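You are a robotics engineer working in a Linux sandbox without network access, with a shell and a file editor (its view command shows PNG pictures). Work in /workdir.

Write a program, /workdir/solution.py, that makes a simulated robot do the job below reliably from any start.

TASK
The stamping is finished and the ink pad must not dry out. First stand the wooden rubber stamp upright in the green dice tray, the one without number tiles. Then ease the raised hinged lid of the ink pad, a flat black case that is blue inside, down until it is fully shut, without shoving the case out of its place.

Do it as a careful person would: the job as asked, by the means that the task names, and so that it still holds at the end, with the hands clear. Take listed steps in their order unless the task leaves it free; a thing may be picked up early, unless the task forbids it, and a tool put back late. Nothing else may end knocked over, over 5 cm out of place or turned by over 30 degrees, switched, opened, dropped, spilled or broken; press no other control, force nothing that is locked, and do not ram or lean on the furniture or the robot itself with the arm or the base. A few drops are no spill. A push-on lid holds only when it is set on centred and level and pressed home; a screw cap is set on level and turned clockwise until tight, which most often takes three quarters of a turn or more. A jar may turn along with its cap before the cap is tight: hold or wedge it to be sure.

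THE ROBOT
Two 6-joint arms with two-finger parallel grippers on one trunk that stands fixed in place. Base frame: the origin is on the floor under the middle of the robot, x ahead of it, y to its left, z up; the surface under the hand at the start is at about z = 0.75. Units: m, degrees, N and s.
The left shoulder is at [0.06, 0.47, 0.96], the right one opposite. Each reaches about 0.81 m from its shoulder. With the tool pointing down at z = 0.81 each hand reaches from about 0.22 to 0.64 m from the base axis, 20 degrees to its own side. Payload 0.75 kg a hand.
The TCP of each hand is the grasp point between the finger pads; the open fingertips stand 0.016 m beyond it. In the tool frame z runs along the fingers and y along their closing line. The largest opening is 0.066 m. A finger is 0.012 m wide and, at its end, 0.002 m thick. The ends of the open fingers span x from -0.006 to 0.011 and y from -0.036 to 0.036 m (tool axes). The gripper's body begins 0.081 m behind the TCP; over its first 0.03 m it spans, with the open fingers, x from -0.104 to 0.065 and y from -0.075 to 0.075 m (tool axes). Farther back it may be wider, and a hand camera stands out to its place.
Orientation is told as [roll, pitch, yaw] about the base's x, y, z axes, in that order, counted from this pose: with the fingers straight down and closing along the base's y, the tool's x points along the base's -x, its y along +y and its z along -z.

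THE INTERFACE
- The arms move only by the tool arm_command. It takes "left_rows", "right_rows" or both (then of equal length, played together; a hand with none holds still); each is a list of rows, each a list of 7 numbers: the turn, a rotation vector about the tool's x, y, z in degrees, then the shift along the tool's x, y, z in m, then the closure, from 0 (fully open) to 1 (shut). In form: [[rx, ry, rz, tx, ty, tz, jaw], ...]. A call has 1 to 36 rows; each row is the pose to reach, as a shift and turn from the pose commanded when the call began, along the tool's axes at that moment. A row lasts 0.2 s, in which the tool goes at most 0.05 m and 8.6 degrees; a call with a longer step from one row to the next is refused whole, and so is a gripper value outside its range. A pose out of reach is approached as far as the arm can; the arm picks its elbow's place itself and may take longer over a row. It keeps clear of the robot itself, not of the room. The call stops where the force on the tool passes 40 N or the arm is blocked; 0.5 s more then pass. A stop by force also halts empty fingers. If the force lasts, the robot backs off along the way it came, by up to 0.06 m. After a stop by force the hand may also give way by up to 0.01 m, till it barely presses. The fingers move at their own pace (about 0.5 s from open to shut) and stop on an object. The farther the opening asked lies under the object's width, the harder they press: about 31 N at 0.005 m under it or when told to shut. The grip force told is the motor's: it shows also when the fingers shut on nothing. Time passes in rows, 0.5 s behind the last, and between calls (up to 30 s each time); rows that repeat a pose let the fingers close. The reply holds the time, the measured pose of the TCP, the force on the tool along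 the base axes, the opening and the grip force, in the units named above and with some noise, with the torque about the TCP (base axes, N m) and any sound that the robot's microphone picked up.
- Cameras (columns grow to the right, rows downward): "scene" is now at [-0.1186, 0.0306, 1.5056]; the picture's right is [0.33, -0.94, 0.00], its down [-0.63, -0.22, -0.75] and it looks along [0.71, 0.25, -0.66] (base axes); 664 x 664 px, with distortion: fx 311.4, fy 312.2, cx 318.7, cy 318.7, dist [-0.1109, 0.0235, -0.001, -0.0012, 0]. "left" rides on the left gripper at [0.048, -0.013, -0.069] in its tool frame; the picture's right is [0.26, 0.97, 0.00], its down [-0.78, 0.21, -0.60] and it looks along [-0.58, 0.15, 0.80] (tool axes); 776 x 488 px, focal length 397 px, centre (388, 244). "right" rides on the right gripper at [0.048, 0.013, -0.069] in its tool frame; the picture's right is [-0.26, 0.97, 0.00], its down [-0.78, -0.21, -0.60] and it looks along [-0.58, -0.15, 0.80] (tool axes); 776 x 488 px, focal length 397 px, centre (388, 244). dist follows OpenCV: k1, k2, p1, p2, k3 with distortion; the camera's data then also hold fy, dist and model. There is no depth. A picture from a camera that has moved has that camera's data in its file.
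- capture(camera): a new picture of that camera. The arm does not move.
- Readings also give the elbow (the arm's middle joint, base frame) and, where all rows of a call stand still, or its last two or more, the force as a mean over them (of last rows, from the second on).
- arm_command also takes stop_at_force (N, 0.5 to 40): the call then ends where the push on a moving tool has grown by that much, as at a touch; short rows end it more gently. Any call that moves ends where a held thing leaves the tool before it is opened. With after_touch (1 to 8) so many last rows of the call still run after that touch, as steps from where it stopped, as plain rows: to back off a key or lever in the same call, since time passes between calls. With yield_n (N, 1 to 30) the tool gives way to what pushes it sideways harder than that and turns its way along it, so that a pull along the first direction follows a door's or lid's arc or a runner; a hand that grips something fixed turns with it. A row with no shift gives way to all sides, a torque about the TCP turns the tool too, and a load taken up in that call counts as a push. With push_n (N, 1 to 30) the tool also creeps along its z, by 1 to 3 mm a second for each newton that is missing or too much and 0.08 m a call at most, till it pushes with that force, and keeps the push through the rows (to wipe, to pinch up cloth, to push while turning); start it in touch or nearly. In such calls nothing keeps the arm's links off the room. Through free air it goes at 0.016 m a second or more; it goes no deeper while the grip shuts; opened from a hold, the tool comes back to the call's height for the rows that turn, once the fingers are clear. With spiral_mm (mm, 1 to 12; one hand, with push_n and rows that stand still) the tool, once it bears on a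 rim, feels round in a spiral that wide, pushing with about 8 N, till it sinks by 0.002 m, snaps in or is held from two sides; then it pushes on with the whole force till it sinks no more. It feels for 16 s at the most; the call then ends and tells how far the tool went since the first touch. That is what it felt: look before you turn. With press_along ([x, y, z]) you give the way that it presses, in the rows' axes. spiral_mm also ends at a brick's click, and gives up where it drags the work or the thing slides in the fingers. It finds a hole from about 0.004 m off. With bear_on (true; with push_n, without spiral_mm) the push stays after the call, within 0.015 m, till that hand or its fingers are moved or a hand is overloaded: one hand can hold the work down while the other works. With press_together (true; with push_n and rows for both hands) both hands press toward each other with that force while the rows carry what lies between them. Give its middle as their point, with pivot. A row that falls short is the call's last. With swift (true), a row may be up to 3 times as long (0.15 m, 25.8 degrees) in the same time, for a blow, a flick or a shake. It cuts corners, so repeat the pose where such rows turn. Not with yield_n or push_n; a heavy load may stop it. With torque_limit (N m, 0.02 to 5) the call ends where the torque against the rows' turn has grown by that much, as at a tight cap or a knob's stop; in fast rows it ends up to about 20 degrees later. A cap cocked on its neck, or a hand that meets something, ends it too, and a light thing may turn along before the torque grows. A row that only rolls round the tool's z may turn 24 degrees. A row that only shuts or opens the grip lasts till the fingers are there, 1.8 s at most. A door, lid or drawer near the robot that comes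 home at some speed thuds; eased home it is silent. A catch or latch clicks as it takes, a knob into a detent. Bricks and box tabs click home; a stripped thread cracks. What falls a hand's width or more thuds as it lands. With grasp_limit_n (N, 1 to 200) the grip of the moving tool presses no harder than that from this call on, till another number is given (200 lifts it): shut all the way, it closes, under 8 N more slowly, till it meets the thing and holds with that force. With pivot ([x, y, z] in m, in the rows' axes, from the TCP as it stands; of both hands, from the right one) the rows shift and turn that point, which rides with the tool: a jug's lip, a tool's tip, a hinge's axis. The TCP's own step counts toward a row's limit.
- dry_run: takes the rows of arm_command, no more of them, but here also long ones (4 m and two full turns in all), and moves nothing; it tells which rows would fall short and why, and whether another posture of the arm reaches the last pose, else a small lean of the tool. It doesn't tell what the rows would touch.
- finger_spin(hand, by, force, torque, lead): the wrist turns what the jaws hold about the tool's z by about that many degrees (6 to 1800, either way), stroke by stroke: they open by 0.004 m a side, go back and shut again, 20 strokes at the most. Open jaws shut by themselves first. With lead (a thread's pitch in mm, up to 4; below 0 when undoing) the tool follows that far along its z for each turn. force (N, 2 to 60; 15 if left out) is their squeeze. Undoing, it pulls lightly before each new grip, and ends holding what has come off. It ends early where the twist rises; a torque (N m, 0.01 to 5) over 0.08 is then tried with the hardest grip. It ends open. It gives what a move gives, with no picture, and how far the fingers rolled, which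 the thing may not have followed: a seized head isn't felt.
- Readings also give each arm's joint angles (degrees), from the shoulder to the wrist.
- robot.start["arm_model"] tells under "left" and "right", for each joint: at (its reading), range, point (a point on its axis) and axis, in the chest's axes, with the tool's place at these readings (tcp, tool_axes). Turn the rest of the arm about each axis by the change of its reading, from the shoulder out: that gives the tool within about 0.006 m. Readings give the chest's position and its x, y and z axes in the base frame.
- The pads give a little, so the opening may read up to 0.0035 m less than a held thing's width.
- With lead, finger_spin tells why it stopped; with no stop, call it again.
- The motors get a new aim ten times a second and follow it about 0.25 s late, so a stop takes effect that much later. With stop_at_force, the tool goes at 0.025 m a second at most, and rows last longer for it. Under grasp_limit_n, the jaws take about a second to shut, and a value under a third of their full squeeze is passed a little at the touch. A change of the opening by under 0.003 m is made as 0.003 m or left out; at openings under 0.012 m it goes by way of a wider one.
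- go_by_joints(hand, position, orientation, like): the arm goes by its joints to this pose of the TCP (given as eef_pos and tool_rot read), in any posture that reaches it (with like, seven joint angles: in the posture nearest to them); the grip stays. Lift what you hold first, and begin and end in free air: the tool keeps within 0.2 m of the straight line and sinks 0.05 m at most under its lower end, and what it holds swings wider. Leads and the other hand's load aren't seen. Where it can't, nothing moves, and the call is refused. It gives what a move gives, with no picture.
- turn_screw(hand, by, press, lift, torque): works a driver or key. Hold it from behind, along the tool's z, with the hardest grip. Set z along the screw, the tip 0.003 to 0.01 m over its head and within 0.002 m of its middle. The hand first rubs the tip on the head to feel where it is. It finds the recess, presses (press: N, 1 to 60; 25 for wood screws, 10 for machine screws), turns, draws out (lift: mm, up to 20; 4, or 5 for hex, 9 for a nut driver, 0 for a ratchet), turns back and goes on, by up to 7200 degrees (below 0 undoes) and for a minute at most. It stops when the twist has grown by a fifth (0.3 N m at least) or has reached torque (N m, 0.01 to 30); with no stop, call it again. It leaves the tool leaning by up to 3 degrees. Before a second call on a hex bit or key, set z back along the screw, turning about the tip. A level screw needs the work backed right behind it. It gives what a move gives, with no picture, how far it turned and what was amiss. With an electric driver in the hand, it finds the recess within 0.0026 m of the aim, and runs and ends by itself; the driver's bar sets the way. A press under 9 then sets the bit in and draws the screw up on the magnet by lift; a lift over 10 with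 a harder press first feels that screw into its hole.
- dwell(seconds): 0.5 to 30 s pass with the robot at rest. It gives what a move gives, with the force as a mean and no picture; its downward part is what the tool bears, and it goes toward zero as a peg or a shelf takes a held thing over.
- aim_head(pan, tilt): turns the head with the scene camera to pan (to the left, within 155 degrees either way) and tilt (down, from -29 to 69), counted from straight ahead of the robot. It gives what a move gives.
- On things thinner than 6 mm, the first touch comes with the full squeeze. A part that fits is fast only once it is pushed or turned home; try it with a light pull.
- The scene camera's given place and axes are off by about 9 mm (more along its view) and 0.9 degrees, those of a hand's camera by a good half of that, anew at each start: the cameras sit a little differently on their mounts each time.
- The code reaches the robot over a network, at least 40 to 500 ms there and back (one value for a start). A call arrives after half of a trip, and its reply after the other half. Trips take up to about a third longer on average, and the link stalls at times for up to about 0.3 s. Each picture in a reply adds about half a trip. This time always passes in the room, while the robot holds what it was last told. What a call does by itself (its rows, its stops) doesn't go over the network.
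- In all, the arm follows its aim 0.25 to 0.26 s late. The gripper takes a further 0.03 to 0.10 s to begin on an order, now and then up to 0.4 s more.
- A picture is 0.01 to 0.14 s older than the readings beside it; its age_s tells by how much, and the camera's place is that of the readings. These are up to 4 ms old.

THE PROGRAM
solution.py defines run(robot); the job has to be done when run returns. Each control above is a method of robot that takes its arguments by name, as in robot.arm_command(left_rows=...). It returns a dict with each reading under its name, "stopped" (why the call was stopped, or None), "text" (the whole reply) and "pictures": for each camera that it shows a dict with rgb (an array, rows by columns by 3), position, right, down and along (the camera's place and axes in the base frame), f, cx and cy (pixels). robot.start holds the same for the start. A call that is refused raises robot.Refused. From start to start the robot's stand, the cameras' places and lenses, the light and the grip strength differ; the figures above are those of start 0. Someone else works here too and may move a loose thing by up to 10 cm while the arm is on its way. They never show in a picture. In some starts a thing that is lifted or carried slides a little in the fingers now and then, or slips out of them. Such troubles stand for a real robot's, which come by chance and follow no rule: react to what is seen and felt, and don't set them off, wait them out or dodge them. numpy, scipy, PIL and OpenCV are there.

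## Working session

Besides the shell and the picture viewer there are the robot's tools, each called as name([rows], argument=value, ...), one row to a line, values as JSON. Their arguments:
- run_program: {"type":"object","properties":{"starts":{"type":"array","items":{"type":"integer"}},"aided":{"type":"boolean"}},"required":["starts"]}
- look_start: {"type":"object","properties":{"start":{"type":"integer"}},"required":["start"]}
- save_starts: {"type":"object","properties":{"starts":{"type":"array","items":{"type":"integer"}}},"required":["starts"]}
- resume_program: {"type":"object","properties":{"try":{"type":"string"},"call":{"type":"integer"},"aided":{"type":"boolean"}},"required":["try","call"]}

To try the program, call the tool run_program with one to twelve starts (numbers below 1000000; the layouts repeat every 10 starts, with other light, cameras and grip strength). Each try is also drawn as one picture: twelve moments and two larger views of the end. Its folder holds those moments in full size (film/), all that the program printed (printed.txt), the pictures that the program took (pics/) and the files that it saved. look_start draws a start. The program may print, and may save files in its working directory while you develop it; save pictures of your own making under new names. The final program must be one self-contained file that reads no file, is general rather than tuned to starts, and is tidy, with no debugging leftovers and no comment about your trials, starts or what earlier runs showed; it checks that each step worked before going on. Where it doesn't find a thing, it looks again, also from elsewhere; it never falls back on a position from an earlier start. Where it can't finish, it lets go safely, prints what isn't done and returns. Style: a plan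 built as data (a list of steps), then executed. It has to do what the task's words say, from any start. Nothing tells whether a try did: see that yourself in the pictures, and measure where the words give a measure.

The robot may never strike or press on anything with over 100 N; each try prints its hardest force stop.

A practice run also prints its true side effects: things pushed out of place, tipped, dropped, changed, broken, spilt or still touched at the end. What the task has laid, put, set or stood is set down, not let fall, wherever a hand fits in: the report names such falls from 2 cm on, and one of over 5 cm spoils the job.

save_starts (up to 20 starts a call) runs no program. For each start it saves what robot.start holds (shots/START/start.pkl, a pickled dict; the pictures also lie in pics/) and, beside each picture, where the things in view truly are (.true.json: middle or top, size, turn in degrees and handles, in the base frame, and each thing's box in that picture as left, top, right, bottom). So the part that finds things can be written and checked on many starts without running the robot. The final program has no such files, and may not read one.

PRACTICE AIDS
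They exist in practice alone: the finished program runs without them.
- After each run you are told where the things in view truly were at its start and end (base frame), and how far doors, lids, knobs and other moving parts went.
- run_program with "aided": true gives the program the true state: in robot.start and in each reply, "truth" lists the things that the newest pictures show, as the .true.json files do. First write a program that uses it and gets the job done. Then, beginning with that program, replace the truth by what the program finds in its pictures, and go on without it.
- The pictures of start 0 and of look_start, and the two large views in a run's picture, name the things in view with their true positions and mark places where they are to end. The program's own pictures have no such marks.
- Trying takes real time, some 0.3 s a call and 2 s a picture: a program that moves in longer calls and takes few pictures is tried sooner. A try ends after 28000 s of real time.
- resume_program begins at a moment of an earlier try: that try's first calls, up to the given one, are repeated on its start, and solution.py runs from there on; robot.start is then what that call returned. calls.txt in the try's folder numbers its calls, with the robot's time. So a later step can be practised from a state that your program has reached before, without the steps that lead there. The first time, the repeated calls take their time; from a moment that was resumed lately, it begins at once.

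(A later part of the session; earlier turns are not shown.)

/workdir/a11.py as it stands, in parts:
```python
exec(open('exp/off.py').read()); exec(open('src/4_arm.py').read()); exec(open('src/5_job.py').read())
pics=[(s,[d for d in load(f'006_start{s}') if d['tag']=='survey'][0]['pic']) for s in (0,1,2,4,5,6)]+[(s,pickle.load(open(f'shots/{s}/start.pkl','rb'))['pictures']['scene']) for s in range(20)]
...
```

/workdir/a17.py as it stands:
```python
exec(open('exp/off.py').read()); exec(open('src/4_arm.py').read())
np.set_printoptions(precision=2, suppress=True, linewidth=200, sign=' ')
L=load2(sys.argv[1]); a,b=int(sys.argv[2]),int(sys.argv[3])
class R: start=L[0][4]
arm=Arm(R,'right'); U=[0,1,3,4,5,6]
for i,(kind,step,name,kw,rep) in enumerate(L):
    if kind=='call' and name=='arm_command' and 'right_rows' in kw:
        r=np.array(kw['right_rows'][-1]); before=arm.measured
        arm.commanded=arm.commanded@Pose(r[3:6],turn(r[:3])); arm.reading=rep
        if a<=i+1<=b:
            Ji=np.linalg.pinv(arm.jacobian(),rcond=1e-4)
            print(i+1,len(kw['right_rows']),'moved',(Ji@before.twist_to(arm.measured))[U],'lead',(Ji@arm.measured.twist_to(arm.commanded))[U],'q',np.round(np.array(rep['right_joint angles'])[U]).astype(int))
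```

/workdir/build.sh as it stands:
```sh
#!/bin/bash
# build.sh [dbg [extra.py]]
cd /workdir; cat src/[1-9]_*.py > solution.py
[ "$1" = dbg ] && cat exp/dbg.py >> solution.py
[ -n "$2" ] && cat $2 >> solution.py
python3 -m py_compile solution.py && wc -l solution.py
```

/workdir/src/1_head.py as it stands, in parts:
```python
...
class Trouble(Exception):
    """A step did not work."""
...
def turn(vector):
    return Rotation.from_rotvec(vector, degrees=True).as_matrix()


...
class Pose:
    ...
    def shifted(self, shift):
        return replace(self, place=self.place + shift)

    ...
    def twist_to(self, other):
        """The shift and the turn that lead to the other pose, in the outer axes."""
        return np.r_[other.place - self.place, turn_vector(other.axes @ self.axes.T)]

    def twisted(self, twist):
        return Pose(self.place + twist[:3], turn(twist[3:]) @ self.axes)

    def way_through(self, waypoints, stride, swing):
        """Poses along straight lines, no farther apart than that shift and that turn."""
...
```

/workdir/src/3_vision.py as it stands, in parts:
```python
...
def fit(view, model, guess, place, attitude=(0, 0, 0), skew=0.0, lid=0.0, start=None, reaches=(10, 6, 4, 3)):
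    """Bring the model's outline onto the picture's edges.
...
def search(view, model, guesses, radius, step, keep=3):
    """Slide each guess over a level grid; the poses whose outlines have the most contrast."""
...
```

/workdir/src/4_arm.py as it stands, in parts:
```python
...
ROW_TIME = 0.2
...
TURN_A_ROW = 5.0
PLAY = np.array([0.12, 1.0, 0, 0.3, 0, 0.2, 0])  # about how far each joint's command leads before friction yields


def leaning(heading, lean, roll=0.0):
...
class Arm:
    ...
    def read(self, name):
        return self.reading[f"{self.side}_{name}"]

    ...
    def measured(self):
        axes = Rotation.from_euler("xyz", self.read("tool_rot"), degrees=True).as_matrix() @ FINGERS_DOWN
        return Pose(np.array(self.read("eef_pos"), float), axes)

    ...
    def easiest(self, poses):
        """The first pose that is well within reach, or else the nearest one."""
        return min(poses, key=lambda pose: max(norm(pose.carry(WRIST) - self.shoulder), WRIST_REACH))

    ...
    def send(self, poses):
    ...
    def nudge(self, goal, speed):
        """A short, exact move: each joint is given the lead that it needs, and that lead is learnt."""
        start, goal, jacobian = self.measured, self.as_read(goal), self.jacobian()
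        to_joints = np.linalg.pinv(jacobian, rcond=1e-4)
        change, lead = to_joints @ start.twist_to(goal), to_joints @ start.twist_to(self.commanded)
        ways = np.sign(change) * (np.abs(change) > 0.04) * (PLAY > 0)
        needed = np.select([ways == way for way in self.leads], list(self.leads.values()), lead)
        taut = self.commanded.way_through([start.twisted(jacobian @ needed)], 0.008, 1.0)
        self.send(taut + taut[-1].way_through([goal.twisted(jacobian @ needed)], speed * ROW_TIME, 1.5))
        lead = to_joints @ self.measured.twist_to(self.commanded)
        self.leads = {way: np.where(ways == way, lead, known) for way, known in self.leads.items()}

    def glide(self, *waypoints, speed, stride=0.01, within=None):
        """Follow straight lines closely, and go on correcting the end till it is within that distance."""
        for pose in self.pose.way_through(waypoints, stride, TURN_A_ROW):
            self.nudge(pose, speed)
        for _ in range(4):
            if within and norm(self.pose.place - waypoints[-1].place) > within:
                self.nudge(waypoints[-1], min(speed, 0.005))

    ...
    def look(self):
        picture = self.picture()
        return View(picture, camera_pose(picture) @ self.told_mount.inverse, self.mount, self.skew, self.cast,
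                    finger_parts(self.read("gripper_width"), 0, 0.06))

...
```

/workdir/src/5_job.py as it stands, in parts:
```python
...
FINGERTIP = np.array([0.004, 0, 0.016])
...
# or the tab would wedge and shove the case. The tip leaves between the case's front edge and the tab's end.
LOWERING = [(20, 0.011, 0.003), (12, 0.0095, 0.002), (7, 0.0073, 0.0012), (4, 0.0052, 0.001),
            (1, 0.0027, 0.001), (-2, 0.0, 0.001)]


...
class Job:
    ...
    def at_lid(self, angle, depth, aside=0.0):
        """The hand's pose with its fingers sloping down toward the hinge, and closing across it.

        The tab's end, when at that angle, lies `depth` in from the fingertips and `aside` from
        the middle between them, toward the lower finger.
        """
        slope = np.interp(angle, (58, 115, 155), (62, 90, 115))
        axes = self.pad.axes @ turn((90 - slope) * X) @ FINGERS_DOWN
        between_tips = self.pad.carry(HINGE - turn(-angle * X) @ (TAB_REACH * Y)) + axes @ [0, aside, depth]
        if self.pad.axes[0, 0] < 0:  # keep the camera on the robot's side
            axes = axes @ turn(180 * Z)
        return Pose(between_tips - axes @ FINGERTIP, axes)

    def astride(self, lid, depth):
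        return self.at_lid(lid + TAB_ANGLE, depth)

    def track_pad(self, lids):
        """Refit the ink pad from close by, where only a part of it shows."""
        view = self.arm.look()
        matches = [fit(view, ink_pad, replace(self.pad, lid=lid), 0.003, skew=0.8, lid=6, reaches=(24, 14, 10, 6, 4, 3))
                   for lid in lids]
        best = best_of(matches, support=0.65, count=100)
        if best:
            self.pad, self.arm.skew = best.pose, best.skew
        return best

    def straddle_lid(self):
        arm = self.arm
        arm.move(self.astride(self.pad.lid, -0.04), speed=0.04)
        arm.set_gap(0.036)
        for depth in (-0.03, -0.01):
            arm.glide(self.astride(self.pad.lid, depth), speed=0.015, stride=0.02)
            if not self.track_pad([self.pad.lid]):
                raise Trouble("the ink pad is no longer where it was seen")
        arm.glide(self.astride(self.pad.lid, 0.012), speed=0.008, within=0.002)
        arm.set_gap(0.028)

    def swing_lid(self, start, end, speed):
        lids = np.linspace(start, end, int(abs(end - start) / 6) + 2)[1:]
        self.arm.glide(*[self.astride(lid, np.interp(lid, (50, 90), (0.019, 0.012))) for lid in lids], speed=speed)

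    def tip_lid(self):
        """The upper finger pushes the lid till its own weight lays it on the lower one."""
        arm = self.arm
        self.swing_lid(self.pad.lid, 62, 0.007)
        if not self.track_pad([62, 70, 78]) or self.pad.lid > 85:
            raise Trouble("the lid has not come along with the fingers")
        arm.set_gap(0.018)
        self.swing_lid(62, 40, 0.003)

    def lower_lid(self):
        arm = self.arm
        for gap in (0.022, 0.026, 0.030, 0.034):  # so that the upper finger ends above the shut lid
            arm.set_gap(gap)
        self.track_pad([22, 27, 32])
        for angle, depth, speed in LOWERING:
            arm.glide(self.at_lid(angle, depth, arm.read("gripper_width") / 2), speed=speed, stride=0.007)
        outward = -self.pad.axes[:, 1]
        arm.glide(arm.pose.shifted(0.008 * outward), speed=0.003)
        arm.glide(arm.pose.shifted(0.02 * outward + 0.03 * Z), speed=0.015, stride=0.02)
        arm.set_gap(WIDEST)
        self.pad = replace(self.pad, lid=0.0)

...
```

View /workdir/view/m.png

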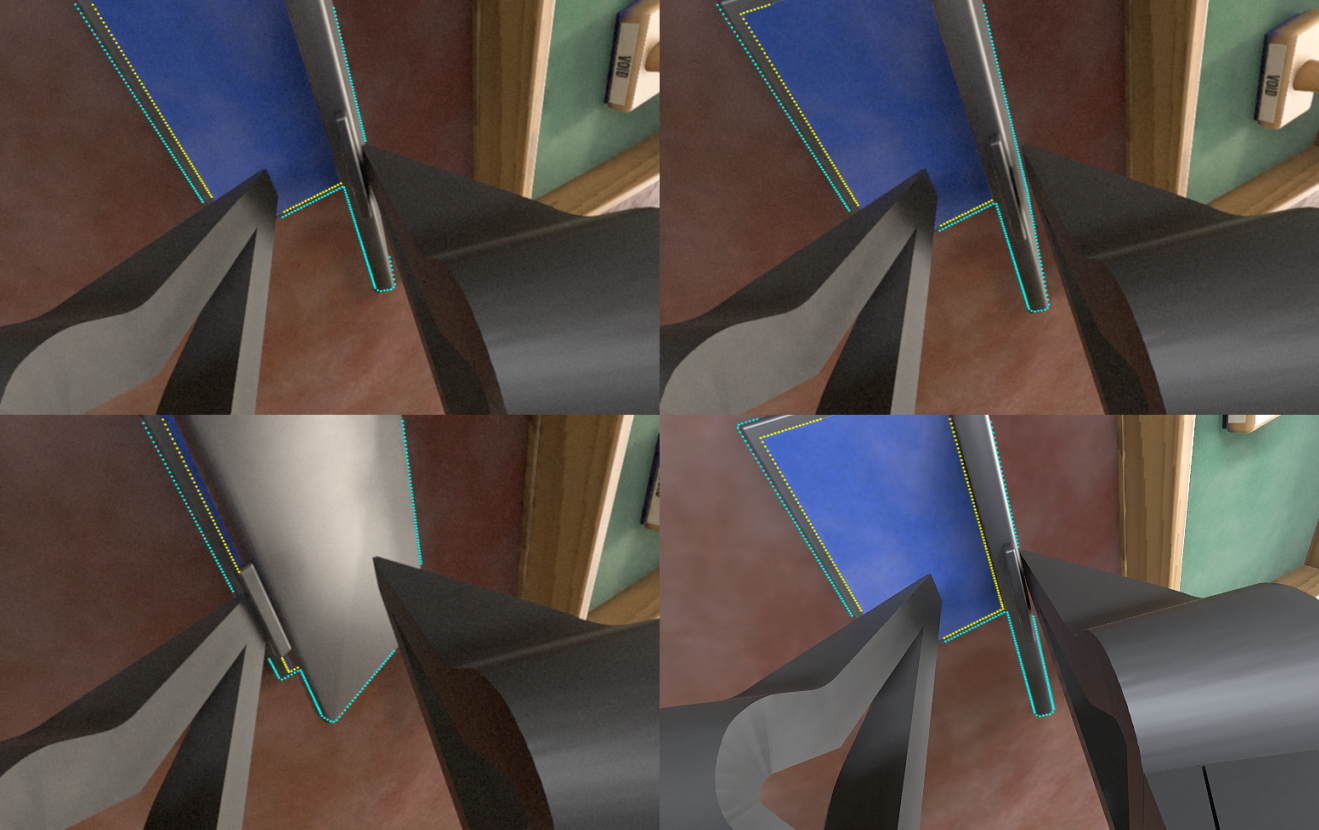

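```bash
cd /workdir && python3 - <<'E'
p='src/4_arm.py'; s=open(p).read()
s=s.replace('''before friction yields
''','''before friction yields
LEARNING = np.array([0.6, 1.0, 0, 0.6, 0.4, 0.5, 0.4])  # how much of a joint's newly seen lead is believed
''')
s=s.replace('''        ways = np.sign(change) * (np.abs(change) > 0.04) * (PLAY > 0)
''','''        ways = np.where(PLAY > 0, np.sign(change) * (np.abs(change) > 0.04), 1)
''')
s=s.replace('''        self.send(taut + taut[-1].way_through([goal.twisted(jacobian @ needed)], speed * ROW_TIME, 1.5))
        lead = to_joints @ self.measured.twist_to(self.commanded)
        self.leads = {way: np.where(ways == way, lead, known) for way, known in self.leads.items()}
''','''        onward = taut[-1].way_through([goal.twisted(jacobian @ needed)], speed * ROW_TIME, 1.5)
        self.send(taut + onward + onward[-1:] * 3)
        lead = to_joints @ self.measured.twist_to(self.commanded)
        self.leads = {way: known + (ways == way) * LEARNING * (lead - known) for way, known in self.leads.items()}
''')
open(p,'w').write(s)
p='src/5_job.py'; s=open(p).read()
s=s.replace('''LOWERING = [(20, 0.011, 0.003), (12, 0.0095, 0.002), (7, 0.0073, 0.0012), (4, 0.0052, 0.001),
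            (1, 0.0027, 0.001), (-2, 0.0, 0.001)]
''','''LOWERING = [(22, 0.0122, 0.003), (14, 0.0102, 0.002), (8, 0.0078, 0.0012), (4, 0.0052, 0.001), (-2, 0.0, 0.001)]
''')
s=s.replace('''        return Pose(between_tips - axes @ FINGERTIP, axes)
''','''        attitudes = [axes @ turn(-lean * Y) for lean in range(0, 30, 3)]  # leaning along the hinge gives more reach
        return self.arm.easiest([Pose(between_tips - axes @ FINGERTIP, axes) for axes in attitudes])
''')
s=s.replace('''    def track_pad(self, lids):
        """Refit the ink pad from close by, where only a part of it shows."""
        view = self.arm.look()
        matches = [fit(view, ink_pad, replace(self.pad, lid=lid), 0.003, skew=0.8, lid=6, reaches=(24, 14, 10, 6, 4, 3))
                   for lid in lids]
''','''    def track_pad(self, lid, slack=0.004):
        """Refit the ink pad from close by, where only a part of it shows."""
        view = self.arm.look()
        guesses = [replace(self.pad.shifted(rise * slack * Z), lid=lid + more) for rise in (-1, 0, 1) for more in (-4, 0, 4)]
        matches = [fit(view, ink_pad, replace(self.pad, lid=lid), slack, skew=250 * slack, lid=6, start=start,
                       reaches=(16, 10, 6, 4, 3)) for start in search(view, ink_pad, guesses, 3 * slack, slack / 2, keep=5)]
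''')
s=s.replace("if not self.track_pad([self.pad.lid]):","if not self.track_pad(self.pad.lid):")
s=s.replace("np.interp(lid, (50, 90), (0.019, 0.012))","np.interp(lid, (55, 100), (0.021, 0.013))")
s=s.replace("arm.glide(self.astride(self.pad.lid, 0.012), speed=0.008, within=0.002)","arm.glide(self.astride(self.pad.lid, 0.013), speed=0.008, within=0.002)")
s=s.replace('''        self.swing_lid(self.pad.lid, 62, 0.007)
        if not self.track_pad([62, 70, 78]) or self.pad.lid > 85:
            raise Trouble("the lid has not come along with the fingers")
''','''        stops = np.linspace(self.pad.lid, 62, int(max(self.pad.lid - 62, 0) / 30) + 2)
        for start, end in zip(stops, stops[1:]):
            self.swing_lid(start, end, 0.007)
            if not self.track_pad(end + 7) or self.pad.lid > end + 18:
                raise Trouble("the lid has not come along with the fingers")
''')
s=s.replace('''        self.track_pad([22, 27, 32])
        for angle, depth, speed in LOWERING:
            arm.glide(self.at_lid(angle, depth, arm.read("gripper_width") / 2), speed=speed, stride=0.007)
''','''        self.track_pad(26)
        for angle, depth, speed in LOWERING:
            arm.nudge(self.at_lid(angle, depth, arm.read("gripper_width") / 2), speed)
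            if angle > 10:
                self.track_pad(angle - 3, slack=0.001)
''')
open(p,'w').write(s)
E
./build.sh dbg
cat > rep.py <<'E'
import sys,re,glob
for d in sorted(glob.glob(f'runs/{sys.argv[1]}_start*'),key=lambda d:int(d.split('start')[1])):
    t=open(d+'/dbg.txt').read(); print('##',d, '|', open(d+'/printed.txt').read().strip().replace('\n',' / ')[:int(sys.argv[2]) if len(sys.argv)>2 else 60])
    e=t[t.rfind('== ease'):]
    tips=re.findall(r'tip (\S+) (\S+) lid (\S+) pad (\[.*?\]) (\S+)',e)[:5]
    fits=re.findall(r'track_pad (\w+) sup (\S+) n (\d+) off (\[.*?\]).* lid (\S+) (\S+)',e)
    print('  ',' '.join(f'({a},{b}:{c})' for a,b,c,_,_ in tips), tips and tips[-1][3:])
    print('  ',' '.join(f"{a[0]}{b} {' '.join(o[1:-1].split())} L{l}/{m};" for a,b,n,o,l,m in fits))
E
```

```text
1035 solution.py
```

run_program(starts=[20,21,22,23,24,11], aided=true)

```text
start 20: the program ran to its end; ended at 237 s after 119 calls; force stops 0; side effects: none; picture: runs/011_start20/film.png
truly, at the start (base frame, m): rubber stamp middle [0.37, -0.04, 0.801], turned 0.0 degrees; dice tray top [0.4, 0.17, 0.756], turned -2.0 degrees; ink pad lid middle [0.37, 0.014, 0.792], turned to 111.3 degrees (shut 0.0, open 150.0); dice tray middle [0.4, 0.17, 0.769], turned 0.0 degrees; ink pad middle [0.37, -0.04, 0.756], turned 0.0 degrees; folded card leaf middle [0.651, 0.303, 0.764], turned to 0.6 degrees (shut -50.0, open 120.0); pen cap middle [0.651, 0.274, 0.756], turned 77.0 degrees; blue die middle [0.661, 0.177, 0.759], turned -83.0 degrees; blue die middle [0.662, 0.158, 0.759], turned -86.0 degrees; folded card middle [0.658, 0.301, 0.75], turned -104.0 degrees; black sketch pen middle [0.659, 0.331, 0.755], turned 77.0 degrees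; dice tower middle [0.38, -0.51, 0.865], turned -90.0 degrees; card box right tab middle [0.724, -0.106, 0.76], turned to 80.0 degrees (shut 90.0, open 95.0); playing card middle [0.757, 0.166, 0.771], turned -83.0 degrees; playing card middle [0.756, 0.166, 0.77], turned -83.0 degrees; playing card middle [0.756, 0.166, 0.769], turned -83.0 degrees
truly, at the end (base frame, m): rubber stamp middle [0.362, 0.149, 0.795], turned 6.0 degrees; dice tray top [0.4, 0.17, 0.756], turned -2.0 degrees; ink pad lid middle [0.37, -0.039, 0.764], turned to -0.0 degrees (shut 0.0, open 150.0); ink pad middle [0.37, -0.038, 0.756], turned 0.0 degrees; dice tray middle [0.4, 0.17, 0.769], turned 0.0 degrees; blue die middle [0.662, 0.158, 0.759], turned -86.0 degrees; blue die middle [0.661, 0.177, 0.759], turned -83.0 degrees; card box right tab middle [0.724, -0.106, 0.76], turned to 80.0 degrees (shut 90.0, open 95.0); card box tongue middle [0.744, -0.086, 0.769], turned to -7.0 degrees (shut 0.0, open 95.0); card box flap middle [0.743, -0.085, 0.758], turned to 37.0 degrees (shut 0.0, open 90.0)
truly, parts that move: ink pad lid turns from 0 (shut) to 150 (open) degrees: 111.3 at the start, -0 to 111.3 on the way, -0 at the end; folded card leaf turns from -50 (shut) to 120 (open) degrees: 0.6 at the start, 0.6 to 0.6 on the way, 0.6 at the end; card box right tab turns from 90 (shut) to 95 (open) degrees: 80 at the start, 80 to 80 on the way, 80 at the end; card box tongue turns from 0 (shut) to 95 (open) degrees: -7 at the start, -7 to -7 on the way, -7 at the end; card box flap turns from 0 (shut) to 90 (open) degrees: 37 at the start, 37 to 37 on the way, 37 at the end
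# heard ease the lid down thud 209.3
The stamp stands in the tray and the ink pad is shut.

start 21: the program ran to its end; ended at 231 s after 117 calls; force stops 0; side effects: none; picture: runs/011_start21/film.png
truly, at the start (base frame, m): rubber stamp middle [0.32, -0.09, 0.801], turned 0.0 degrees; dice tray top [0.35, 0.12, 0.756], turned -2.0 degrees; ink pad lid middle [0.32, -0.036, 0.792], turned to 111.3 degrees (shut 0.0, open 150.0); dice tray middle [0.35, 0.12, 0.769], turned 0.0 degrees; ink pad middle [0.32, -0.09, 0.756], turned 0.0 degrees; dice tower middle [0.33, -0.56, 0.865], turned -90.0 degrees; card box right tab middle [0.674, -0.156, 0.76], turned to 80.0 degrees (shut 90.0, open 95.0); card box tongue middle [0.694, -0.136, 0.769], turned to -7.0 degrees (shut 0.0, open 95.0); blue die middle [0.612, 0.108, 0.759], turned -86.0 degrees; blue die middle [0.611, 0.127, 0.759], turned -83.0 degrees
truly, at the end (base frame, m): rubber stamp middle [0.382, 0.132, 0.795], turned 7.0 degrees; dice tray top [0.35, 0.12, 0.756], turned -2.0 degrees; ink pad lid middle [0.32, -0.089, 0.764], turned to -0.0 degrees (shut 0.0, open 150.0); ink pad middle [0.32, -0.088, 0.756], turned 1.0 degrees; dice tray middle [0.35, 0.12, 0.769], turned 0.0 degrees; blue die middle [0.612, 0.108, 0.759], turned -86.0 degrees; blue die middle [0.611, 0.127, 0.759], turned -83.0 degrees; card box right tab middle [0.674, -0.156, 0.76], turned to 80.0 degrees (shut 90.0, open 95.0); card box tongue middle [0.694, -0.136, 0.769], turned to -7.0 degrees (shut 0.0, open 95.0); card box flap middle [0.693, -0.135, 0.758], turned to 37.0 degrees (shut 0.0, open 90.0); pen cap middle [0.601, 0.224, 0.756], turned 77.0 degrees
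truly, parts that move: ink pad lid turns from 0 (shut) to 150 (open) degrees: 111.3 at the start, -0 to 111.3 on the way, -0 at the end; card box right tab turns from 90 (shut) to 95 (open) degrees: 80 at the start, 80 to 80 on the way, 80 at the end; card box tongue turns from 0 (shut) to 95 (open) degrees: -7 at the start, -7 to -7 on the way, -7 at the end; card box flap turns from 0 (shut) to 90 (open) degrees: 37 at the start, 37 to 37 on the way, 37 at the end; folded card leaf turns from -50 (shut) to 120 (open) degrees: 0.6 at the start, 0.6 to 0.6 on the way, 0.6 at the end
The stamp stands in the tray and the ink pad is shut.

start 22: the program ran to its end; ended at 247 s after 117 calls; force stops 0; side effects: none; picture: runs/011_start22/film.png
truly, at the start (base frame, m): rubber stamp middle [0.37, -0.14, 0.801], turned 0.0 degrees; dice tray top [0.4, 0.07, 0.756], turned -2.0 degrees; ink pad lid middle [0.37, -0.086, 0.792], turned to 111.3 degrees (shut 0.0, open 150.0); dice tray middle [0.4, 0.07, 0.769], turned 0.0 degrees; ink pad middle [0.37, -0.14, 0.756], turned 0.0 degrees; dice tower middle [0.38, -0.61, 0.865], turned -90.0 degrees; blue die middle [0.661, 0.077, 0.759], turned -83.0 degrees; pen cap middle [0.65, 0.174, 0.756], turned 77.0 degrees; blue die middle [0.662, 0.058, 0.759], turned -86.0 degrees; folded card leaf middle [0.651, 0.203, 0.764], turned to 0.6 degrees (shut -50.0, open 120.0); folded card middle [0.658, 0.201, 0.75], turned -104.0 degrees; black sketch pen middle [0.659, 0.231, 0.755], turned 77.0 degrees; card box right tab middle [0.724, -0.206, 0.76], turned to 80.0 degrees (shut 90.0, open 95.0); card box tongue middle [0.744, -0.186, 0.769], turned to -7.0 degrees (shut 0.0, open 95.0);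 card box flap middle [0.743, -0.185, 0.758], turned to 37.0 degrees (shut 0.0, open 90.0)
truly, at the end (base frame, m): rubber stamp middle [0.419, 0.086, 0.795], turned 9.0 degrees; dice tray top [0.4, 0.07, 0.756], turned -2.0 degrees; ink pad lid middle [0.37, -0.139, 0.764], turned to -0.0 degrees (shut 0.0, open 150.0); ink pad middle [0.37, -0.139, 0.756], turned 0.0 degrees; dice tray middle [0.4, 0.07, 0.769], turned 0.0 degrees; blue die middle [0.662, 0.058, 0.759], turned -86.0 degrees; blue die middle [0.661, 0.077, 0.759], turned -83.0 degrees; card box right tab middle [0.724, -0.206, 0.76], turned to 80.0 degrees (shut 90.0, open 95.0); card box tongue middle [0.744, -0.186, 0.769], turned to -7.0 degrees (shut 0.0, open 95.0); card box flap middle [0.743, -0.185, 0.758], turned to 37.0 degrees (shut 0.0, open 90.0); pen cap middle [0.65, 0.174, 0.756], turned 77.0 degrees
truly, parts that move: ink pad lid turns from 0 (shut) to 150 (open) degrees: 111.3 at the start, -0 to 111.4 on the way, -0 at the end; folded card leaf turns from -50 (shut) to 120 (open) degrees: 0.6 at the start, 0.6 to 0.6 on the way, 0.6 at the end; card box right tab turns from 90 (shut) to 95 (open) degrees: 80 at the start, 80 to 80 on the way, 80 at the end; card box tongue turns from 0 (shut) to 95 (open) degrees: -7 at the start, -7 to -7 on the way, -7 at the end; card box flap turns from 0 (shut) to 90 (open) degrees: 37 at the start, 37 to 37 on the way, 37 at the end
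The stamp stands in the tray and the ink pad is shut.

start 23: the program ran to its end; ended at 246 s after 119 calls; force stops 0; side effects: none; picture: runs/011_start23/film.png
truly, at the start (base frame, m): rubber stamp middle [0.37, -0.09, 0.801], turned 0.0 degrees; dice tray top [0.4, 0.12, 0.756], turned -2.0 degrees; ink pad lid middle [0.37, -0.036, 0.792], turned to 111.3 degrees (shut 0.0, open 150.0); dice tray middle [0.4, 0.12, 0.769], turned 0.0 degrees; ink pad middle [0.37, -0.09, 0.756], turned 0.0 degrees; blue die middle [0.662, 0.108, 0.759], turned -86.0 degrees; blue die middle [0.661, 0.127, 0.759], turned -83.0 degrees; pen cap middle [0.651, 0.224, 0.756], turned 77.0 degrees; folded card leaf middle [0.651, 0.253, 0.764], turned to 0.6 degrees (shut -50.0, open 120.0)
truly, at the end (base frame, m): rubber stamp middle [0.412, 0.122, 0.795], turned 9.0 degrees; dice tray top [0.4, 0.12, 0.756], turned -2.0 degrees; ink pad lid middle [0.372, -0.089, 0.764], turned to -0.0 degrees (shut 0.0, open 150.0); ink pad middle [0.372, -0.088, 0.756], turned 1.0 degrees; dice tray middle [0.4, 0.12, 0.769], turned 0.0 degrees; blue die middle [0.662, 0.108, 0.759], turned -86.0 degrees; blue die middle [0.661, 0.127, 0.759], turned -83.0 degrees; card box right tab middle [0.724, -0.156, 0.76], turned to 80.0 degrees (shut 90.0, open 95.0); card box tongue middle [0.744, -0.136, 0.769], turned to -7.0 degrees (shut 0.0, open 95.0); card box flap middle [0.743, -0.135, 0.758], turned to 37.0 degrees (shut 0.0, open 90.0)
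truly, parts that move: ink pad lid turns from 0 (shut) to 150 (open) degrees: 111.3 at the start, -0 to 111.3 on the way, -0 at the end; folded card leaf turns from -50 (shut) to 120 (open) degrees: 0.6 at the start, 0.6 to 0.6 on the way, 0.6 at the end; card box right tab turns from 90 (shut) to 95 (open) degrees: 80 at the start, 80 to 80 on the way, 80 at the end; card box tongue turns from 0 (shut) to 95 (open) degrees: -7 at the start, -7 to -7 on the way, -7 at the end; card box flap turns from 0 (shut) to 90 (open) degrees: 37 at the start, 37 to 37 on the way, 37 at the end
# heard ease the lid down thud 219.0
The stamp stands in the tray and the ink pad is shut.

start 24: the program ran to its end; ended at 283 s after 142 calls; force stops 0; side effects: none; picture: runs/011_start24/film.png
truly, at the start (base frame, m): rubber stamp middle [0.37, -0.04, 0.801], turned 0.0 degrees; dice tray top [0.4, 0.17, 0.756], turned -2.0 degrees; ink pad lid middle [0.37, 0.014, 0.792], turned to 111.3 degrees (shut 0.0, open 150.0); dice tray middle [0.4, 0.17, 0.769], turned 0.0 degrees; ink pad middle [0.37, -0.04, 0.756], turned 0.0 degrees; blue die middle [0.662, 0.158, 0.759], turned -86.0 degrees; blue die middle [0.661, 0.177, 0.759], turned -83.0 degrees; pen cap middle [0.651, 0.274, 0.756], turned 77.0 degrees; folded card leaf middle [0.651, 0.303, 0.764], turned to 0.6 degrees (shut -50.0, open 120.0); folded card middle [0.658, 0.301, 0.75], turned -104.0 degrees; black sketch pen middle [0.659, 0.331, 0.755], turned 77.0 degrees; playing card middle [0.757, 0.166, 0.771], turned -83.0 degrees; playing card middle [0.756, 0.166, 0.77], turned -83.0 degrees; playing card middle [0.756, 0.166, 0.765], turned -83.0 degrees; playing card middle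 [0.756, 0.167, 0.762], turned -83.0 degrees; playing card middle [0.755, 0.167, 0.761], turned -83.0 degrees
truly, at the end (base frame, m): rubber stamp middle [0.37, 0.16, 0.795], turned 7.0 degrees; dice tray top [0.4, 0.17, 0.756], turned -2.0 degrees; ink pad lid middle [0.374, -0.039, 0.764], turned to -0.0 degrees (shut 0.0, open 150.0); ink pad middle [0.374, -0.038, 0.756], turned 1.0 degrees; dice tray middle [0.4, 0.17, 0.769], turned 0.0 degrees; blue die middle [0.662, 0.158, 0.759], turned -86.0 degrees; blue die middle [0.661, 0.177, 0.759], turned -83.0 degrees; card box right tab middle [0.724, -0.106, 0.76], turned to 80.0 degrees (shut 90.0, open 95.0); card box tongue middle [0.744, -0.086, 0.769], turned to -7.0 degrees (shut 0.0, open 95.0); card box flap middle [0.743, -0.085, 0.758], turned to 37.0 degrees (shut 0.0, open 90.0); pen cap middle [0.651, 0.274, 0.756], turned 77.0 degrees
truly, parts that move: ink pad lid turns from 0 (shut) to 150 (open) degrees: 111.3 at the start, -0 to 111.3 on the way, -0 at the end; folded card leaf turns from -50 (shut) to 120 (open) degrees: 0.6 at the start, 0.6 to 0.6 on the way, 0.6 at the end; card box right tab turns from 90 (shut) to 95 (open) degrees: 80 at the start, 80 to 80 on the way, 80 at the end; card box tongue turns from 0 (shut) to 95 (open) degrees: -7 at the start, -7 to -7 on the way, -7 at the end; card box flap turns from 0 (shut) to 90 (open) degrees: 37 at the start, 37 to 37 on the way, 37 at the end
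Could not grip the stamp: the stamp is no longer where it was seen
Could not grip the stamp: the stamp is no longer where it was seen
The stamp stands in the tray and the ink pad is shut.

start 11: the program ran to its end; ended at 240 s after 118 calls; force stops 0; side effects: none; picture: runs/011_start11/film.png
truly, at the start (base frame, m): rubber stamp middle [0.32, -0.09, 0.801], turned 0.0 degrees; dice tray top [0.35, 0.12, 0.756], turned -2.0 degrees; ink pad lid middle [0.32, -0.036, 0.792], turned to 111.3 degrees (shut 0.0, open 150.0); dice tray middle [0.35, 0.12, 0.769], turned 0.0 degrees; blue die middle [0.611, 0.127, 0.759], turned -82.0 degrees; blue die middle [0.612, 0.108, 0.759], turned -85.0 degrees; pen cap middle [0.6, 0.224, 0.756], turned 77.0 degrees; folded card leaf middle [0.601, 0.253, 0.764], turned to 0.6 degrees (shut -50.0, open 120.0); dice tower middle [0.33, -0.56, 0.865], turned -90.0 degrees; folded card middle [0.608, 0.251, 0.75], turned -104.0 degrees; ink pad middle [0.32, -0.09, 0.756], turned 0.0 degrees; black sketch pen middle [0.609, 0.281, 0.755], turned 77.0 degrees; playing card middle [0.707, 0.116, 0.771], turned -83.0 degrees; playing card middle [0.706, 0.116, 0.77], turned -83.0 degrees; playing card middle [0.706, 0.116, 0.769], turned -83.0 degrees; playing card middle [0.706, 0.116, 0.766], turned -83.0 degrees
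truly, at the end (base frame, m): rubber stamp middle [0.375, 0.136, 0.795], turned 7.0 degrees; dice tray top [0.35, 0.12, 0.756], turned -2.0 degrees; ink pad lid middle [0.32, -0.09, 0.764], turned to -0.0 degrees (shut 0.0, open 150.0); ink pad middle [0.32, -0.089, 0.756], turned 0.0 degrees; dice tray middle [0.35, 0.12, 0.769], turned 0.0 degrees; blue die middle [0.612, 0.108, 0.759], turned -85.0 degrees; blue die middle [0.611, 0.127, 0.759], turned -82.0 degrees; card box right tab middle [0.674, -0.156, 0.76], turned to 80.0 degrees (shut 90.0, open 95.0); card box tongue middle [0.694, -0.136, 0.769], turned to -7.0 degrees (shut 0.0, open 95.0); card box flap middle [0.693, -0.135, 0.758], turned to 37.0 degrees (shut 0.0, open 90.0)
truly, parts that move: ink pad lid turns from 0 (shut) to 150 (open) degrees: 111.3 at the start, -0 to 111.3 on the way, -0 at the end; folded card leaf turns from -50 (shut) to 120 (open) degrees: 0.6 at the start, 0.6 to 0.6 on the way, 0.6 at the end; card box tongue turns from 0 (shut) to 95 (open) degrees: -7 at the start, -7 to -7 on the way, -7 at the end; card box flap turns from 0 (shut) to 90 (open) degrees: 37 at the start, 37 to 37 on the way, 37 at the end; card box right tab turns from 90 (shut) to 95 (open) degrees: 80 at the start, 80 to 80 on the way, 80 at the end
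# heard ease the lid down thud 210.4
The stamp stands in the tray and the ink pad is shut.
```

```bash
cd /workdir && python3 rep.py 011 40; sed -n '/== find the stamp/,/== carry/p' runs/011_start24/dbg.txt | cut -c1-190; sed -n '/== ease/,/== see/p' runs/011_start20/dbg.txt | cut -c1-150 | sed 's/others.*//'
```

```text
## runs/011_start11 | # heard ease the lid down thud 210.4 / T
   (64.7,20.4:18.6) (71.2,8.6:7.6) (73.2,5.1:5.2) (75.2,-0.5:-0.0) (76.6,-2.1:-0.0) ('[0.32, -0.089, 0.756]', '0.0')
   O0.94 1.7 -0.9 -6.9 L19.4/19.6; O0.89 1.5 -0.7 -6.6 L18.4/18.6; O0.90 2.5 0.5 -5.9 L6.3/7.5;
## runs/011_start20 | # heard ease the lid down thud 209.3 / T
   (65.9,21.2:20.5) (69.5,10.1:11.7) (73.9,5.1:5.4) (76.5,-1.1:-0.0) (77.2,-1.7:-0.0) ('[0.37, -0.038, 0.756]', '0.0')
   O0.90 5.3 -0.2 -1. L24.3/25.6; O0.89 5.8 0.2 -1. L19.3/20.5; O0.94 6.1 -0.6 -1.1 L10.5/11.7;
## runs/011_start21 | The stamp stands in the tray and the ink
   (66.3,18.9:18.6) (70.5,9.1:9.5) (73.1,4.0:5.5) (75.1,0.7:1.5) (77.4,-3.0:-0.0) ('[0.32, -0.088, 0.756]', '1.0')
   O0.87 1.5 -0.1 -6. L22.5/23.7; O0.92 1.8 0.1 -6.1 L17.9/18.6; O0.88 2.2 1.6 -5.4 L8.3/9.4;
## runs/011_start22 | The stamp stands in the tray and the ink
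   (67.8,15.9:17.8) (71.0,11.3:12.7) (72.6,4.0:7.3) (73.8,1.4:4.9) (78.1,-2.6:-0.0) ('[0.37, -0.139, 0.756]', '0.0')
   O0.90 4.5 -1.8 0.9 L24.6/25.7; O0.90 4.2 -2.1 1.3 L16.6/17.8; F0.63 4.8 -2. 1.3 L11.4/12.7;
## runs/011_start23 | # heard ease the lid down thud 219.0 / T
   (66.1,18.4:18.7) (70.0,10.4:11.1) (73.6,4.0:4.9) (72.9,3.9:4.8) (77.7,-4.5:-0.0) ('[0.372, -0.088, 0.756]', '1.0')
   O0.94 -0.2 0.9 -5.7 L27.0/28.0; O0.91 -0.1 1.3 -5.7 L17.9/18.6; O0.91 0.4 1. -5.4 L10.2/11.1;
## runs/011_start24 | Could not grip the stamp: the stamp is n
   (66.2,20.8:19.5) (70.5,8.8:9.3) (72.4,5.4:6.1) (72.0,4.9:6.0) (71.8,4.8:5.8) ('[0.373, -0.038, 0.756]', '1.0')
   O0.86 5.2 0.2 -0.8 L26.9/27.6; O0.82 5.6 -0.5 -1.5 L19.5/19.5; O0.85 7.2 0.1 -1.3 L8.9/9.3;
== find the stamp 30.3 [0.37, -0.04, 0.801] 0
  locate_stamp OK sup 0.97 n 58 off [ 0.8  1.4 -6.3] rot [-3.9  1.1  0.7] skew [-2.4 -2.4  4.9] lid 0.0 111.3 others [0.73, 0.97, 0.8, 0.68]
== grip the stamp 34.5 [0.37, -0.04, 0.801] 0
  locate_stamp FAIL sup 0.64 n 73 off [ 4.8 -4.3 -1.7] rot [-1.7  2.7  0.9] skew [-2.4 -2.4  4.9] lid 0.0 111.3 others [0.63, 0.64, 0.61]
TROUBLE the stamp is no longer where it was seen
== find the stamp 47.2 [0.37, -0.04, 0.801] 0
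  locate_stamp OK sup 0.92 n 55 off [ 0.5  0.6 -6.4] rot [-3.1  0.9  0.4] skew [-2.4 -2.4  4.9] lid 0.0 111.3 others [0.89, 0.92, 0.73, 0.9]
== grip the stamp 50.5 [0.37, -0.04, 0.801] 0
  locate_stamp FAIL sup 0.68 n 78 off [ 4.4 -4.8 -1.2] rot [-1.4  2.2  0.8] skew [-2.4 -2.4  4.9] lid 0.0 111.3 others [0.63, 0.68, 0.67]
TROUBLE the stamp is no longer where it was seen
== find the stamp 63.2 [0.37, -0.04, 0.801] 0
  locate_stamp OK sup 0.87 n 53 off [ 0.9  0.8 -7.6] rot [-3.   0.9  0.8] skew [-2.4 -2.4  4.9] lid 0.0 111.3 others [0.87, 0.7, 0.87, 0.89]
== grip the stamp 66.5 [0.37, -0.04, 0.801] 0
  locate_stamp OK sup 0.70 n 82 off [ 6.3 -3.6 -2.2] rot [-2.1  3.1  0.5] skew [-2.4 -2.4  4.9] lid 0.0 111.3 others [0.65, 0.66, 0.7]
    nudge 62 77.7 [-0.8 -1.9 -3.3] [-0.4  0.1  0. ] sh 0.78 -1.00 
    nudge 63 80.5 [ 0.6 -0.5 -0.9] [-0.4 -0.   0. ] sh 0.63 -1.00 
  locate_stamp OK sup 0.75 n 109 off [ 4.3 -5.6 -0.5] rot [-0.8  1.9 -0.3] skew [-2.4 -2.4  4.9] lid 0.0 111.3 others [0.74, 0.75, 0.74]
    nudge 66 83.5 [-0.4  0.6 -0.3] [0.  0.1 0.2] sh 0.56 -1.00 
    nudge 67 86.2 [ 0.2 -0.1  0.5] [-0.1  0.1  0. ] sh 0.60 -1.00 
  locate_stamp OK sup 0.86 n 143 off [ 4.3 -5.1 -0.4] rot [-1.3  2.   0.6] skew [-2.4 -2.4  4.9] lid 0.0 111.3 others [0.86, 0.86, 0.86]
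    nudge 70 88.2 [ 0.2 -0.2  0.5] [-0.1  0.1  0. ] sh 0.65 -1.00 
    held 90.0 [0.37, -0.039, 0.801] 0 0.0 [0.3752, -0.0432, 0.8264] 0.0279 [-5.41, -9.07, 3.42]
== carry the stamp over the tray 90.0 [0.37, -0.039, 0.801] 0
== ease the lid down 176.2 [0.362, 0.149, 0.795] 0
  track_pad OK sup 0.90 n 185 off [ 5.3 -0.2 -1. ] rot [0.  0.  0.4] skew [ 0.9 -2.5  4. ] lid 24.3 25.6 
    nudge 116 187.5 [0.1 0.3 2.9] [-0.1  0.2 -0.1] sh 0.31 -1.53 tip 65.9 21.2 lid 20.5 pad [0.37, -0.04, 0.756] 0.0
  track_pad OK sup 0.89 n 184 off [ 5.8  0.2 -1. ] rot [0.  0.  0.4] skew [ 0.8 -2.5  4. ] lid 19.3 20.5 
    nudge 119 195.5 [0.3 1.  0.4] [-0.   0.2 -0.1] sh 0.17 -1.53 tip 69.5 10.1 lid 11.7 pad [0.37, -0.039, 0.756] 0.0
  track_pad OK sup 0.94 n 148 off [ 6.1 -0.6 -1.1] rot [0.  0.  0.4] skew [ 0.8 -2.5  4. ] lid 10.5 11.7 
    nudge 122 203.3 [ 0.6 -0.8  1.3] [ 0.1 -0.3 -0. ] sh 0.45 -1.53 tip 73.9 5.1 lid 5.4 pad [0.37, -0.039, 0.756] 0.0
    nudge 123 209.3 [-1.1 -1.4 -2. ] [-0.4  0.  -0. ] sh 0.39 -1.53 tip 76.5 -1.1 lid -0.0 pad [0.37, -0.038, 0.756] 0.0
    nudge 124 213.1 [-0.1  0.3  1. ] [-0.2 -0.1  0.1] sh 0.48 -1.53 tip 77.2 -1.7 lid -0.0 pad [0.37, -0.038, 0.756] 0.0
    nudge 125 217.7 [1.3 1.9 0.5] [ 0.1 -0.2 -0.1] sh 0.48 -1.68 tip 83.3 -1.2 lid -0.0 pad [0.37, -0.038, 0.756] 0.0
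    nudge 126 220.6 [ 1.9  1.  -0.5] [ 0.2 -0.2 -0. ] sh 0.48 -1.95 tip 92.2 13.2 lid -0.0 pad [0.37, -0.038, 0.756] 0.0
    nudge 127 223.4 [-0.4  0.4  1.1] [ 0.7 -0.1  0.1] sh 0.48 -1.71 tip 102.6 29.8 lid -0.0 pad [0.37, -0.038, 0.756] 0.0
== see that the lid is shut 225.0 [0.362, 0.149, 0.795] 0
```

```bash
cd /workdir && for s in 24 23 11; do sed -n '/== ease/,/== see/p' runs/011_start$s/dbg.txt | grep nudge | head -7 | cut -c1-150; done; sed -i "s/,'q',np.round.*/,'F',rep.get('right_mean force'))/" a17.py; python3 a17.py 011_start24 139 152; echo;  python3 a17.py 011_start23 116 125; echo; python3 a17.py 011_start20 116 124
```

```text
    nudge 142 225.1 [-0.2 -0.2  2.6] [ 0.3 -0.3  0.1] sh 0.55 -1.61 tip 66.2 20.8 lid 19.5 pad [0.37, -0.039, 0.756] 0.0
    nudge 145 233.2 [-0.3 -0.1 -0.9] [ 0.  -0.2 -0.1] sh 0.56 -1.61 tip 70.5 8.8 lid 9.3 pad [0.37, -0.039, 0.756] 0.0
    nudge 148 239.8 [-1.3  0.5  1.4] [0.2 0.1 0. ] sh 0.83 -1.61 tip 72.4 5.4 lid 6.1 pad [0.37, -0.039, 0.756] 0.0
    nudge 149 246.7 [-0.1  2.4  4. ] [ 0.5 -0.  -0.5] sh 1.26 -1.61 tip 72.0 4.9 lid 6.0 pad [0.371, -0.039, 0.756] 0.0
    nudge 151 258.1 [2.3 5.  7.5] [ 1.1 -0.2 -0.6] sh 1.81 -1.61 tip 71.8 4.8 lid 5.8 pad [0.373, -0.038, 0.756] 1.0
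    nudge 152 263.2 [ 1.1 -2.3 -0.2] [-0.2 -0.2  0.4] sh 1.81 -1.56 tip 82.8 4.3 lid -0.0 pad [0.374, -0.038, 0.756] 1.0
    nudge 153 266.1 [ 2.5 -0.2  0.4] [ 0.1 -0.5  0.1] sh 1.81 -1.60 tip 92.9 19.7 lid -0.0 pad [0.374, -0.038, 0.756] 1.0
    nudge 115 192.1 [0.7 0.1 0.1] [-0.1 -0.2  0.1] sh 0.54 -1.52 tip 66.1 18.4 lid 18.7 pad [0.37, -0.09, 0.756] 0.0
    nudge 118 198.8 [-0.2  0.3  0.7] [0.2 0.1 0.1] sh 0.57 -1.52 tip 70.0 10.4 lid 11.1 pad [0.37, -0.089, 0.756] 0.0
    nudge 121 206.2 [-0.6 -0.5  0. ] [-0.   0.2  0. ] sh 0.60 -1.52 tip 73.6 4.0 lid 4.9 pad [0.37, -0.089, 0.756] 0.0
    nudge 122 211.2 [0.2 1.5 3. ] [ 0.4  0.1 -0.2] sh 0.90 -1.52 tip 72.9 3.9 lid 4.8 pad [0.371, -0.089, 0.756] 0.0
    nudge 124 221.3 [ 0.3 -0.3 -1.8] [ 0.1  0.3 -0.3] sh 0.62 -1.52 tip 77.7 -4.5 lid -0.0 pad [0.372, -0.088, 0.756] 1.0
    nudge 125 225.9 [0.2 0.7 0.3] [-0.1 -0.   0. ] sh 0.62 -1.55 tip 85.4 -4.3 lid -0.0 pad [0.372, -0.088, 0.756] 1.0
    nudge 126 228.7 [ 2.  -0.2  0.2] [ 0.2 -0.4 -0.1] sh 0.62 -1.56 tip 95.5 10.8 lid -0.0 pad [0.372, -0.088, 0.756] 1.0
    nudge 115 190.8 [1.8 1.4 2.2] [ 0.2 -0.6 -0.2] sh 0.55 -1.62 tip 64.7 20.4 lid 18.6 pad [0.32, -0.089, 0.756] 0.0
    nudge 118 198.5 [ 2.7 -0.9 -1.1] [ 0.1 -0.3 -0.3] sh 0.37 -1.62 tip 71.2 8.6 lid 7.6 pad [0.32, -0.089, 0.756] 0.0
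    nudge 121 204.3 [ 0.2 -0.1  1.2] [-0.  -0.1 -0.3] sh 0.59 -1.62 tip 73.2 5.1 lid 5.2 pad [0.32, -0.089, 0.756] 0.0
    nudge 122 210.4 [-0.5 -0.2 -1.3] [-0.2  0.  -0.2] sh 0.47 -1.62 tip 75.2 -0.5 lid -0.0 pad [0.32, -0.089, 0.756] 0.0
    nudge 123 215.2 [-0.8  0.9  0.6] [-0.2  0.1  0. ] sh 0.50 -1.62 tip 76.6 -2.1 lid -0.0 pad [0.32, -0.089, 0.756] 0.0
    nudge 124 219.9 [1.5 0.6 1. ] [ 0.3 -0.2 -0.1] sh 0.50 -1.56 tip 83.9 -1.1 lid -0.0 pad [0.32, -0.089, 0.756] 0.0
    nudge 125 222.7 [0.9 1.7 1.1] [ 0.3 -0.3  0.1] sh 0.50 -1.52 tip 92.1 14.9 lid -0.0 pad [0.32, -0.089, 0.756] 0.0
139 4 moved [-0.07  0.06 -0.04  0.68  0.13 -0.7 ] lead [ 0.03  0.1   0.52 -0.01 -0.39  0.09] F [2.47, 3.13, 2.86]
142 24 moved [-0.54  0.22  2.16  3.82 -2.93 -4.85] lead [-0.09  0.59  0.44  0.26 -0.44 -0.13] F [2.02, 2.55, 4.7]
145 35 moved [-0.39  1.29  0.72  2.18 -1.35 -2.88] lead [-0.18  0.6   0.32  0.21 -0.07 -0.17] F [-0.16, 0.1, 4.45]
148 27 moved [-0.35  0.43  0.1   1.16  0.01 -1.42] lead [-0.22  0.84  0.19 -0.2  -0.04  0.07] F [-4.92, -2.97, 6.43]
149 31 moved [-0.05  0.07  0.11  0.43 -0.49 -0.08] lead [-0.4   1.26  0.44 -0.11 -0.15 -0.69] F [-1.27, 0.31, 11.46]
150 36 moved [-0.24  0.13 -0.13  0.6   0.03 -0.72] lead [-0.44  1.61  0.96 -0.09 -0.45 -0.98] F None
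151 15 moved [-0.07 -0.03  0.21  0.68 -0.4  -0.73] lead [-0.49  1.81  0.87 -0.59 -0.11 -0.73] F [3.1, 5.29, 15.96]
152 22 moved [-1.05 -0.76  1.52  0.64  0.04 -2.17] lead [-0.16 -1.57  0.63  0.13 -0.35 -0.12] F [11.97, 11.34, -7.64]

118 28 moved [-0.55  0.83  0.66  2.13 -0.57 -2.84] lead [-0.16  0.6   0.44 -0.24 -0.27  0.2 ] F [3.05, 2.85, 5.78]
121 32 moved [-0.32  0.72  0.25  0.85 -0.4  -1.25] lead [-0.13  0.61  0.4  -0.07 -0.41 -0.03] F [1.14, 0.98, 5.43]
122 22 moved [-0.11  0.01  0.19  0.93 -0.4  -0.87] lead [-0.18  0.9   0.5  -0.38 -0.48 -0.1 ] F [1.55, 0.65, 9.75]
123 36 moved [-0.47  0.88  0.22  0.86 -0.37 -1.32] lead [ 0.    0.59  0.64 -0.63 -0.54  0.14] F None
124 8 moved [ 0.01  0.03  0.22  0.07 -0.27 -0.18] lead [-0.05  0.64  0.47 -0.64 -0.34  0.17] F [4.4, 3.02, 7.05]
125 20 moved [-0.81 -0.56  1.03  0.34  0.01 -1.18] lead [-0.19 -1.56  0.69  0.03 -0.42 -0.44] F [11.76, 9.98, -8.28]

116 21 moved [-0.35  0.67  0.1   0.26 -0.82 -0.87] lead [-0.01  0.33  0.83  0.38 -0.78 -0.44] F [-0.35, 0.02, 5.21]
119 35 moved [-0.37  1.14  0.59  1.72 -1.27 -2.32] lead [-0.03  0.2   1.07  0.33 -0.81 -0.53] F [1.85, 1.53, 5.16]
122 34 moved [-0.35  0.14  1.05  1.09 -1.2  -1.93] lead [ 0.03  0.47  0.69  0.31 -0.42 -0.17] F [1.47, 1.79, 4.15]
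123 27 moved [-0.04  0.58  0.27  0.09 -0.25 -0.26] lead [-0.07  0.41  0.59  0.78 -0.44 -0.65] F [-3.85, -2.61, 4.8]
124 16 moved [-0.2   0.07  0.1   0.51 -0.15 -0.8 ] lead [-0.16  0.48  0.87  1.18 -0.69 -1.08] F [-3.32, -1.93, 3.84]
```

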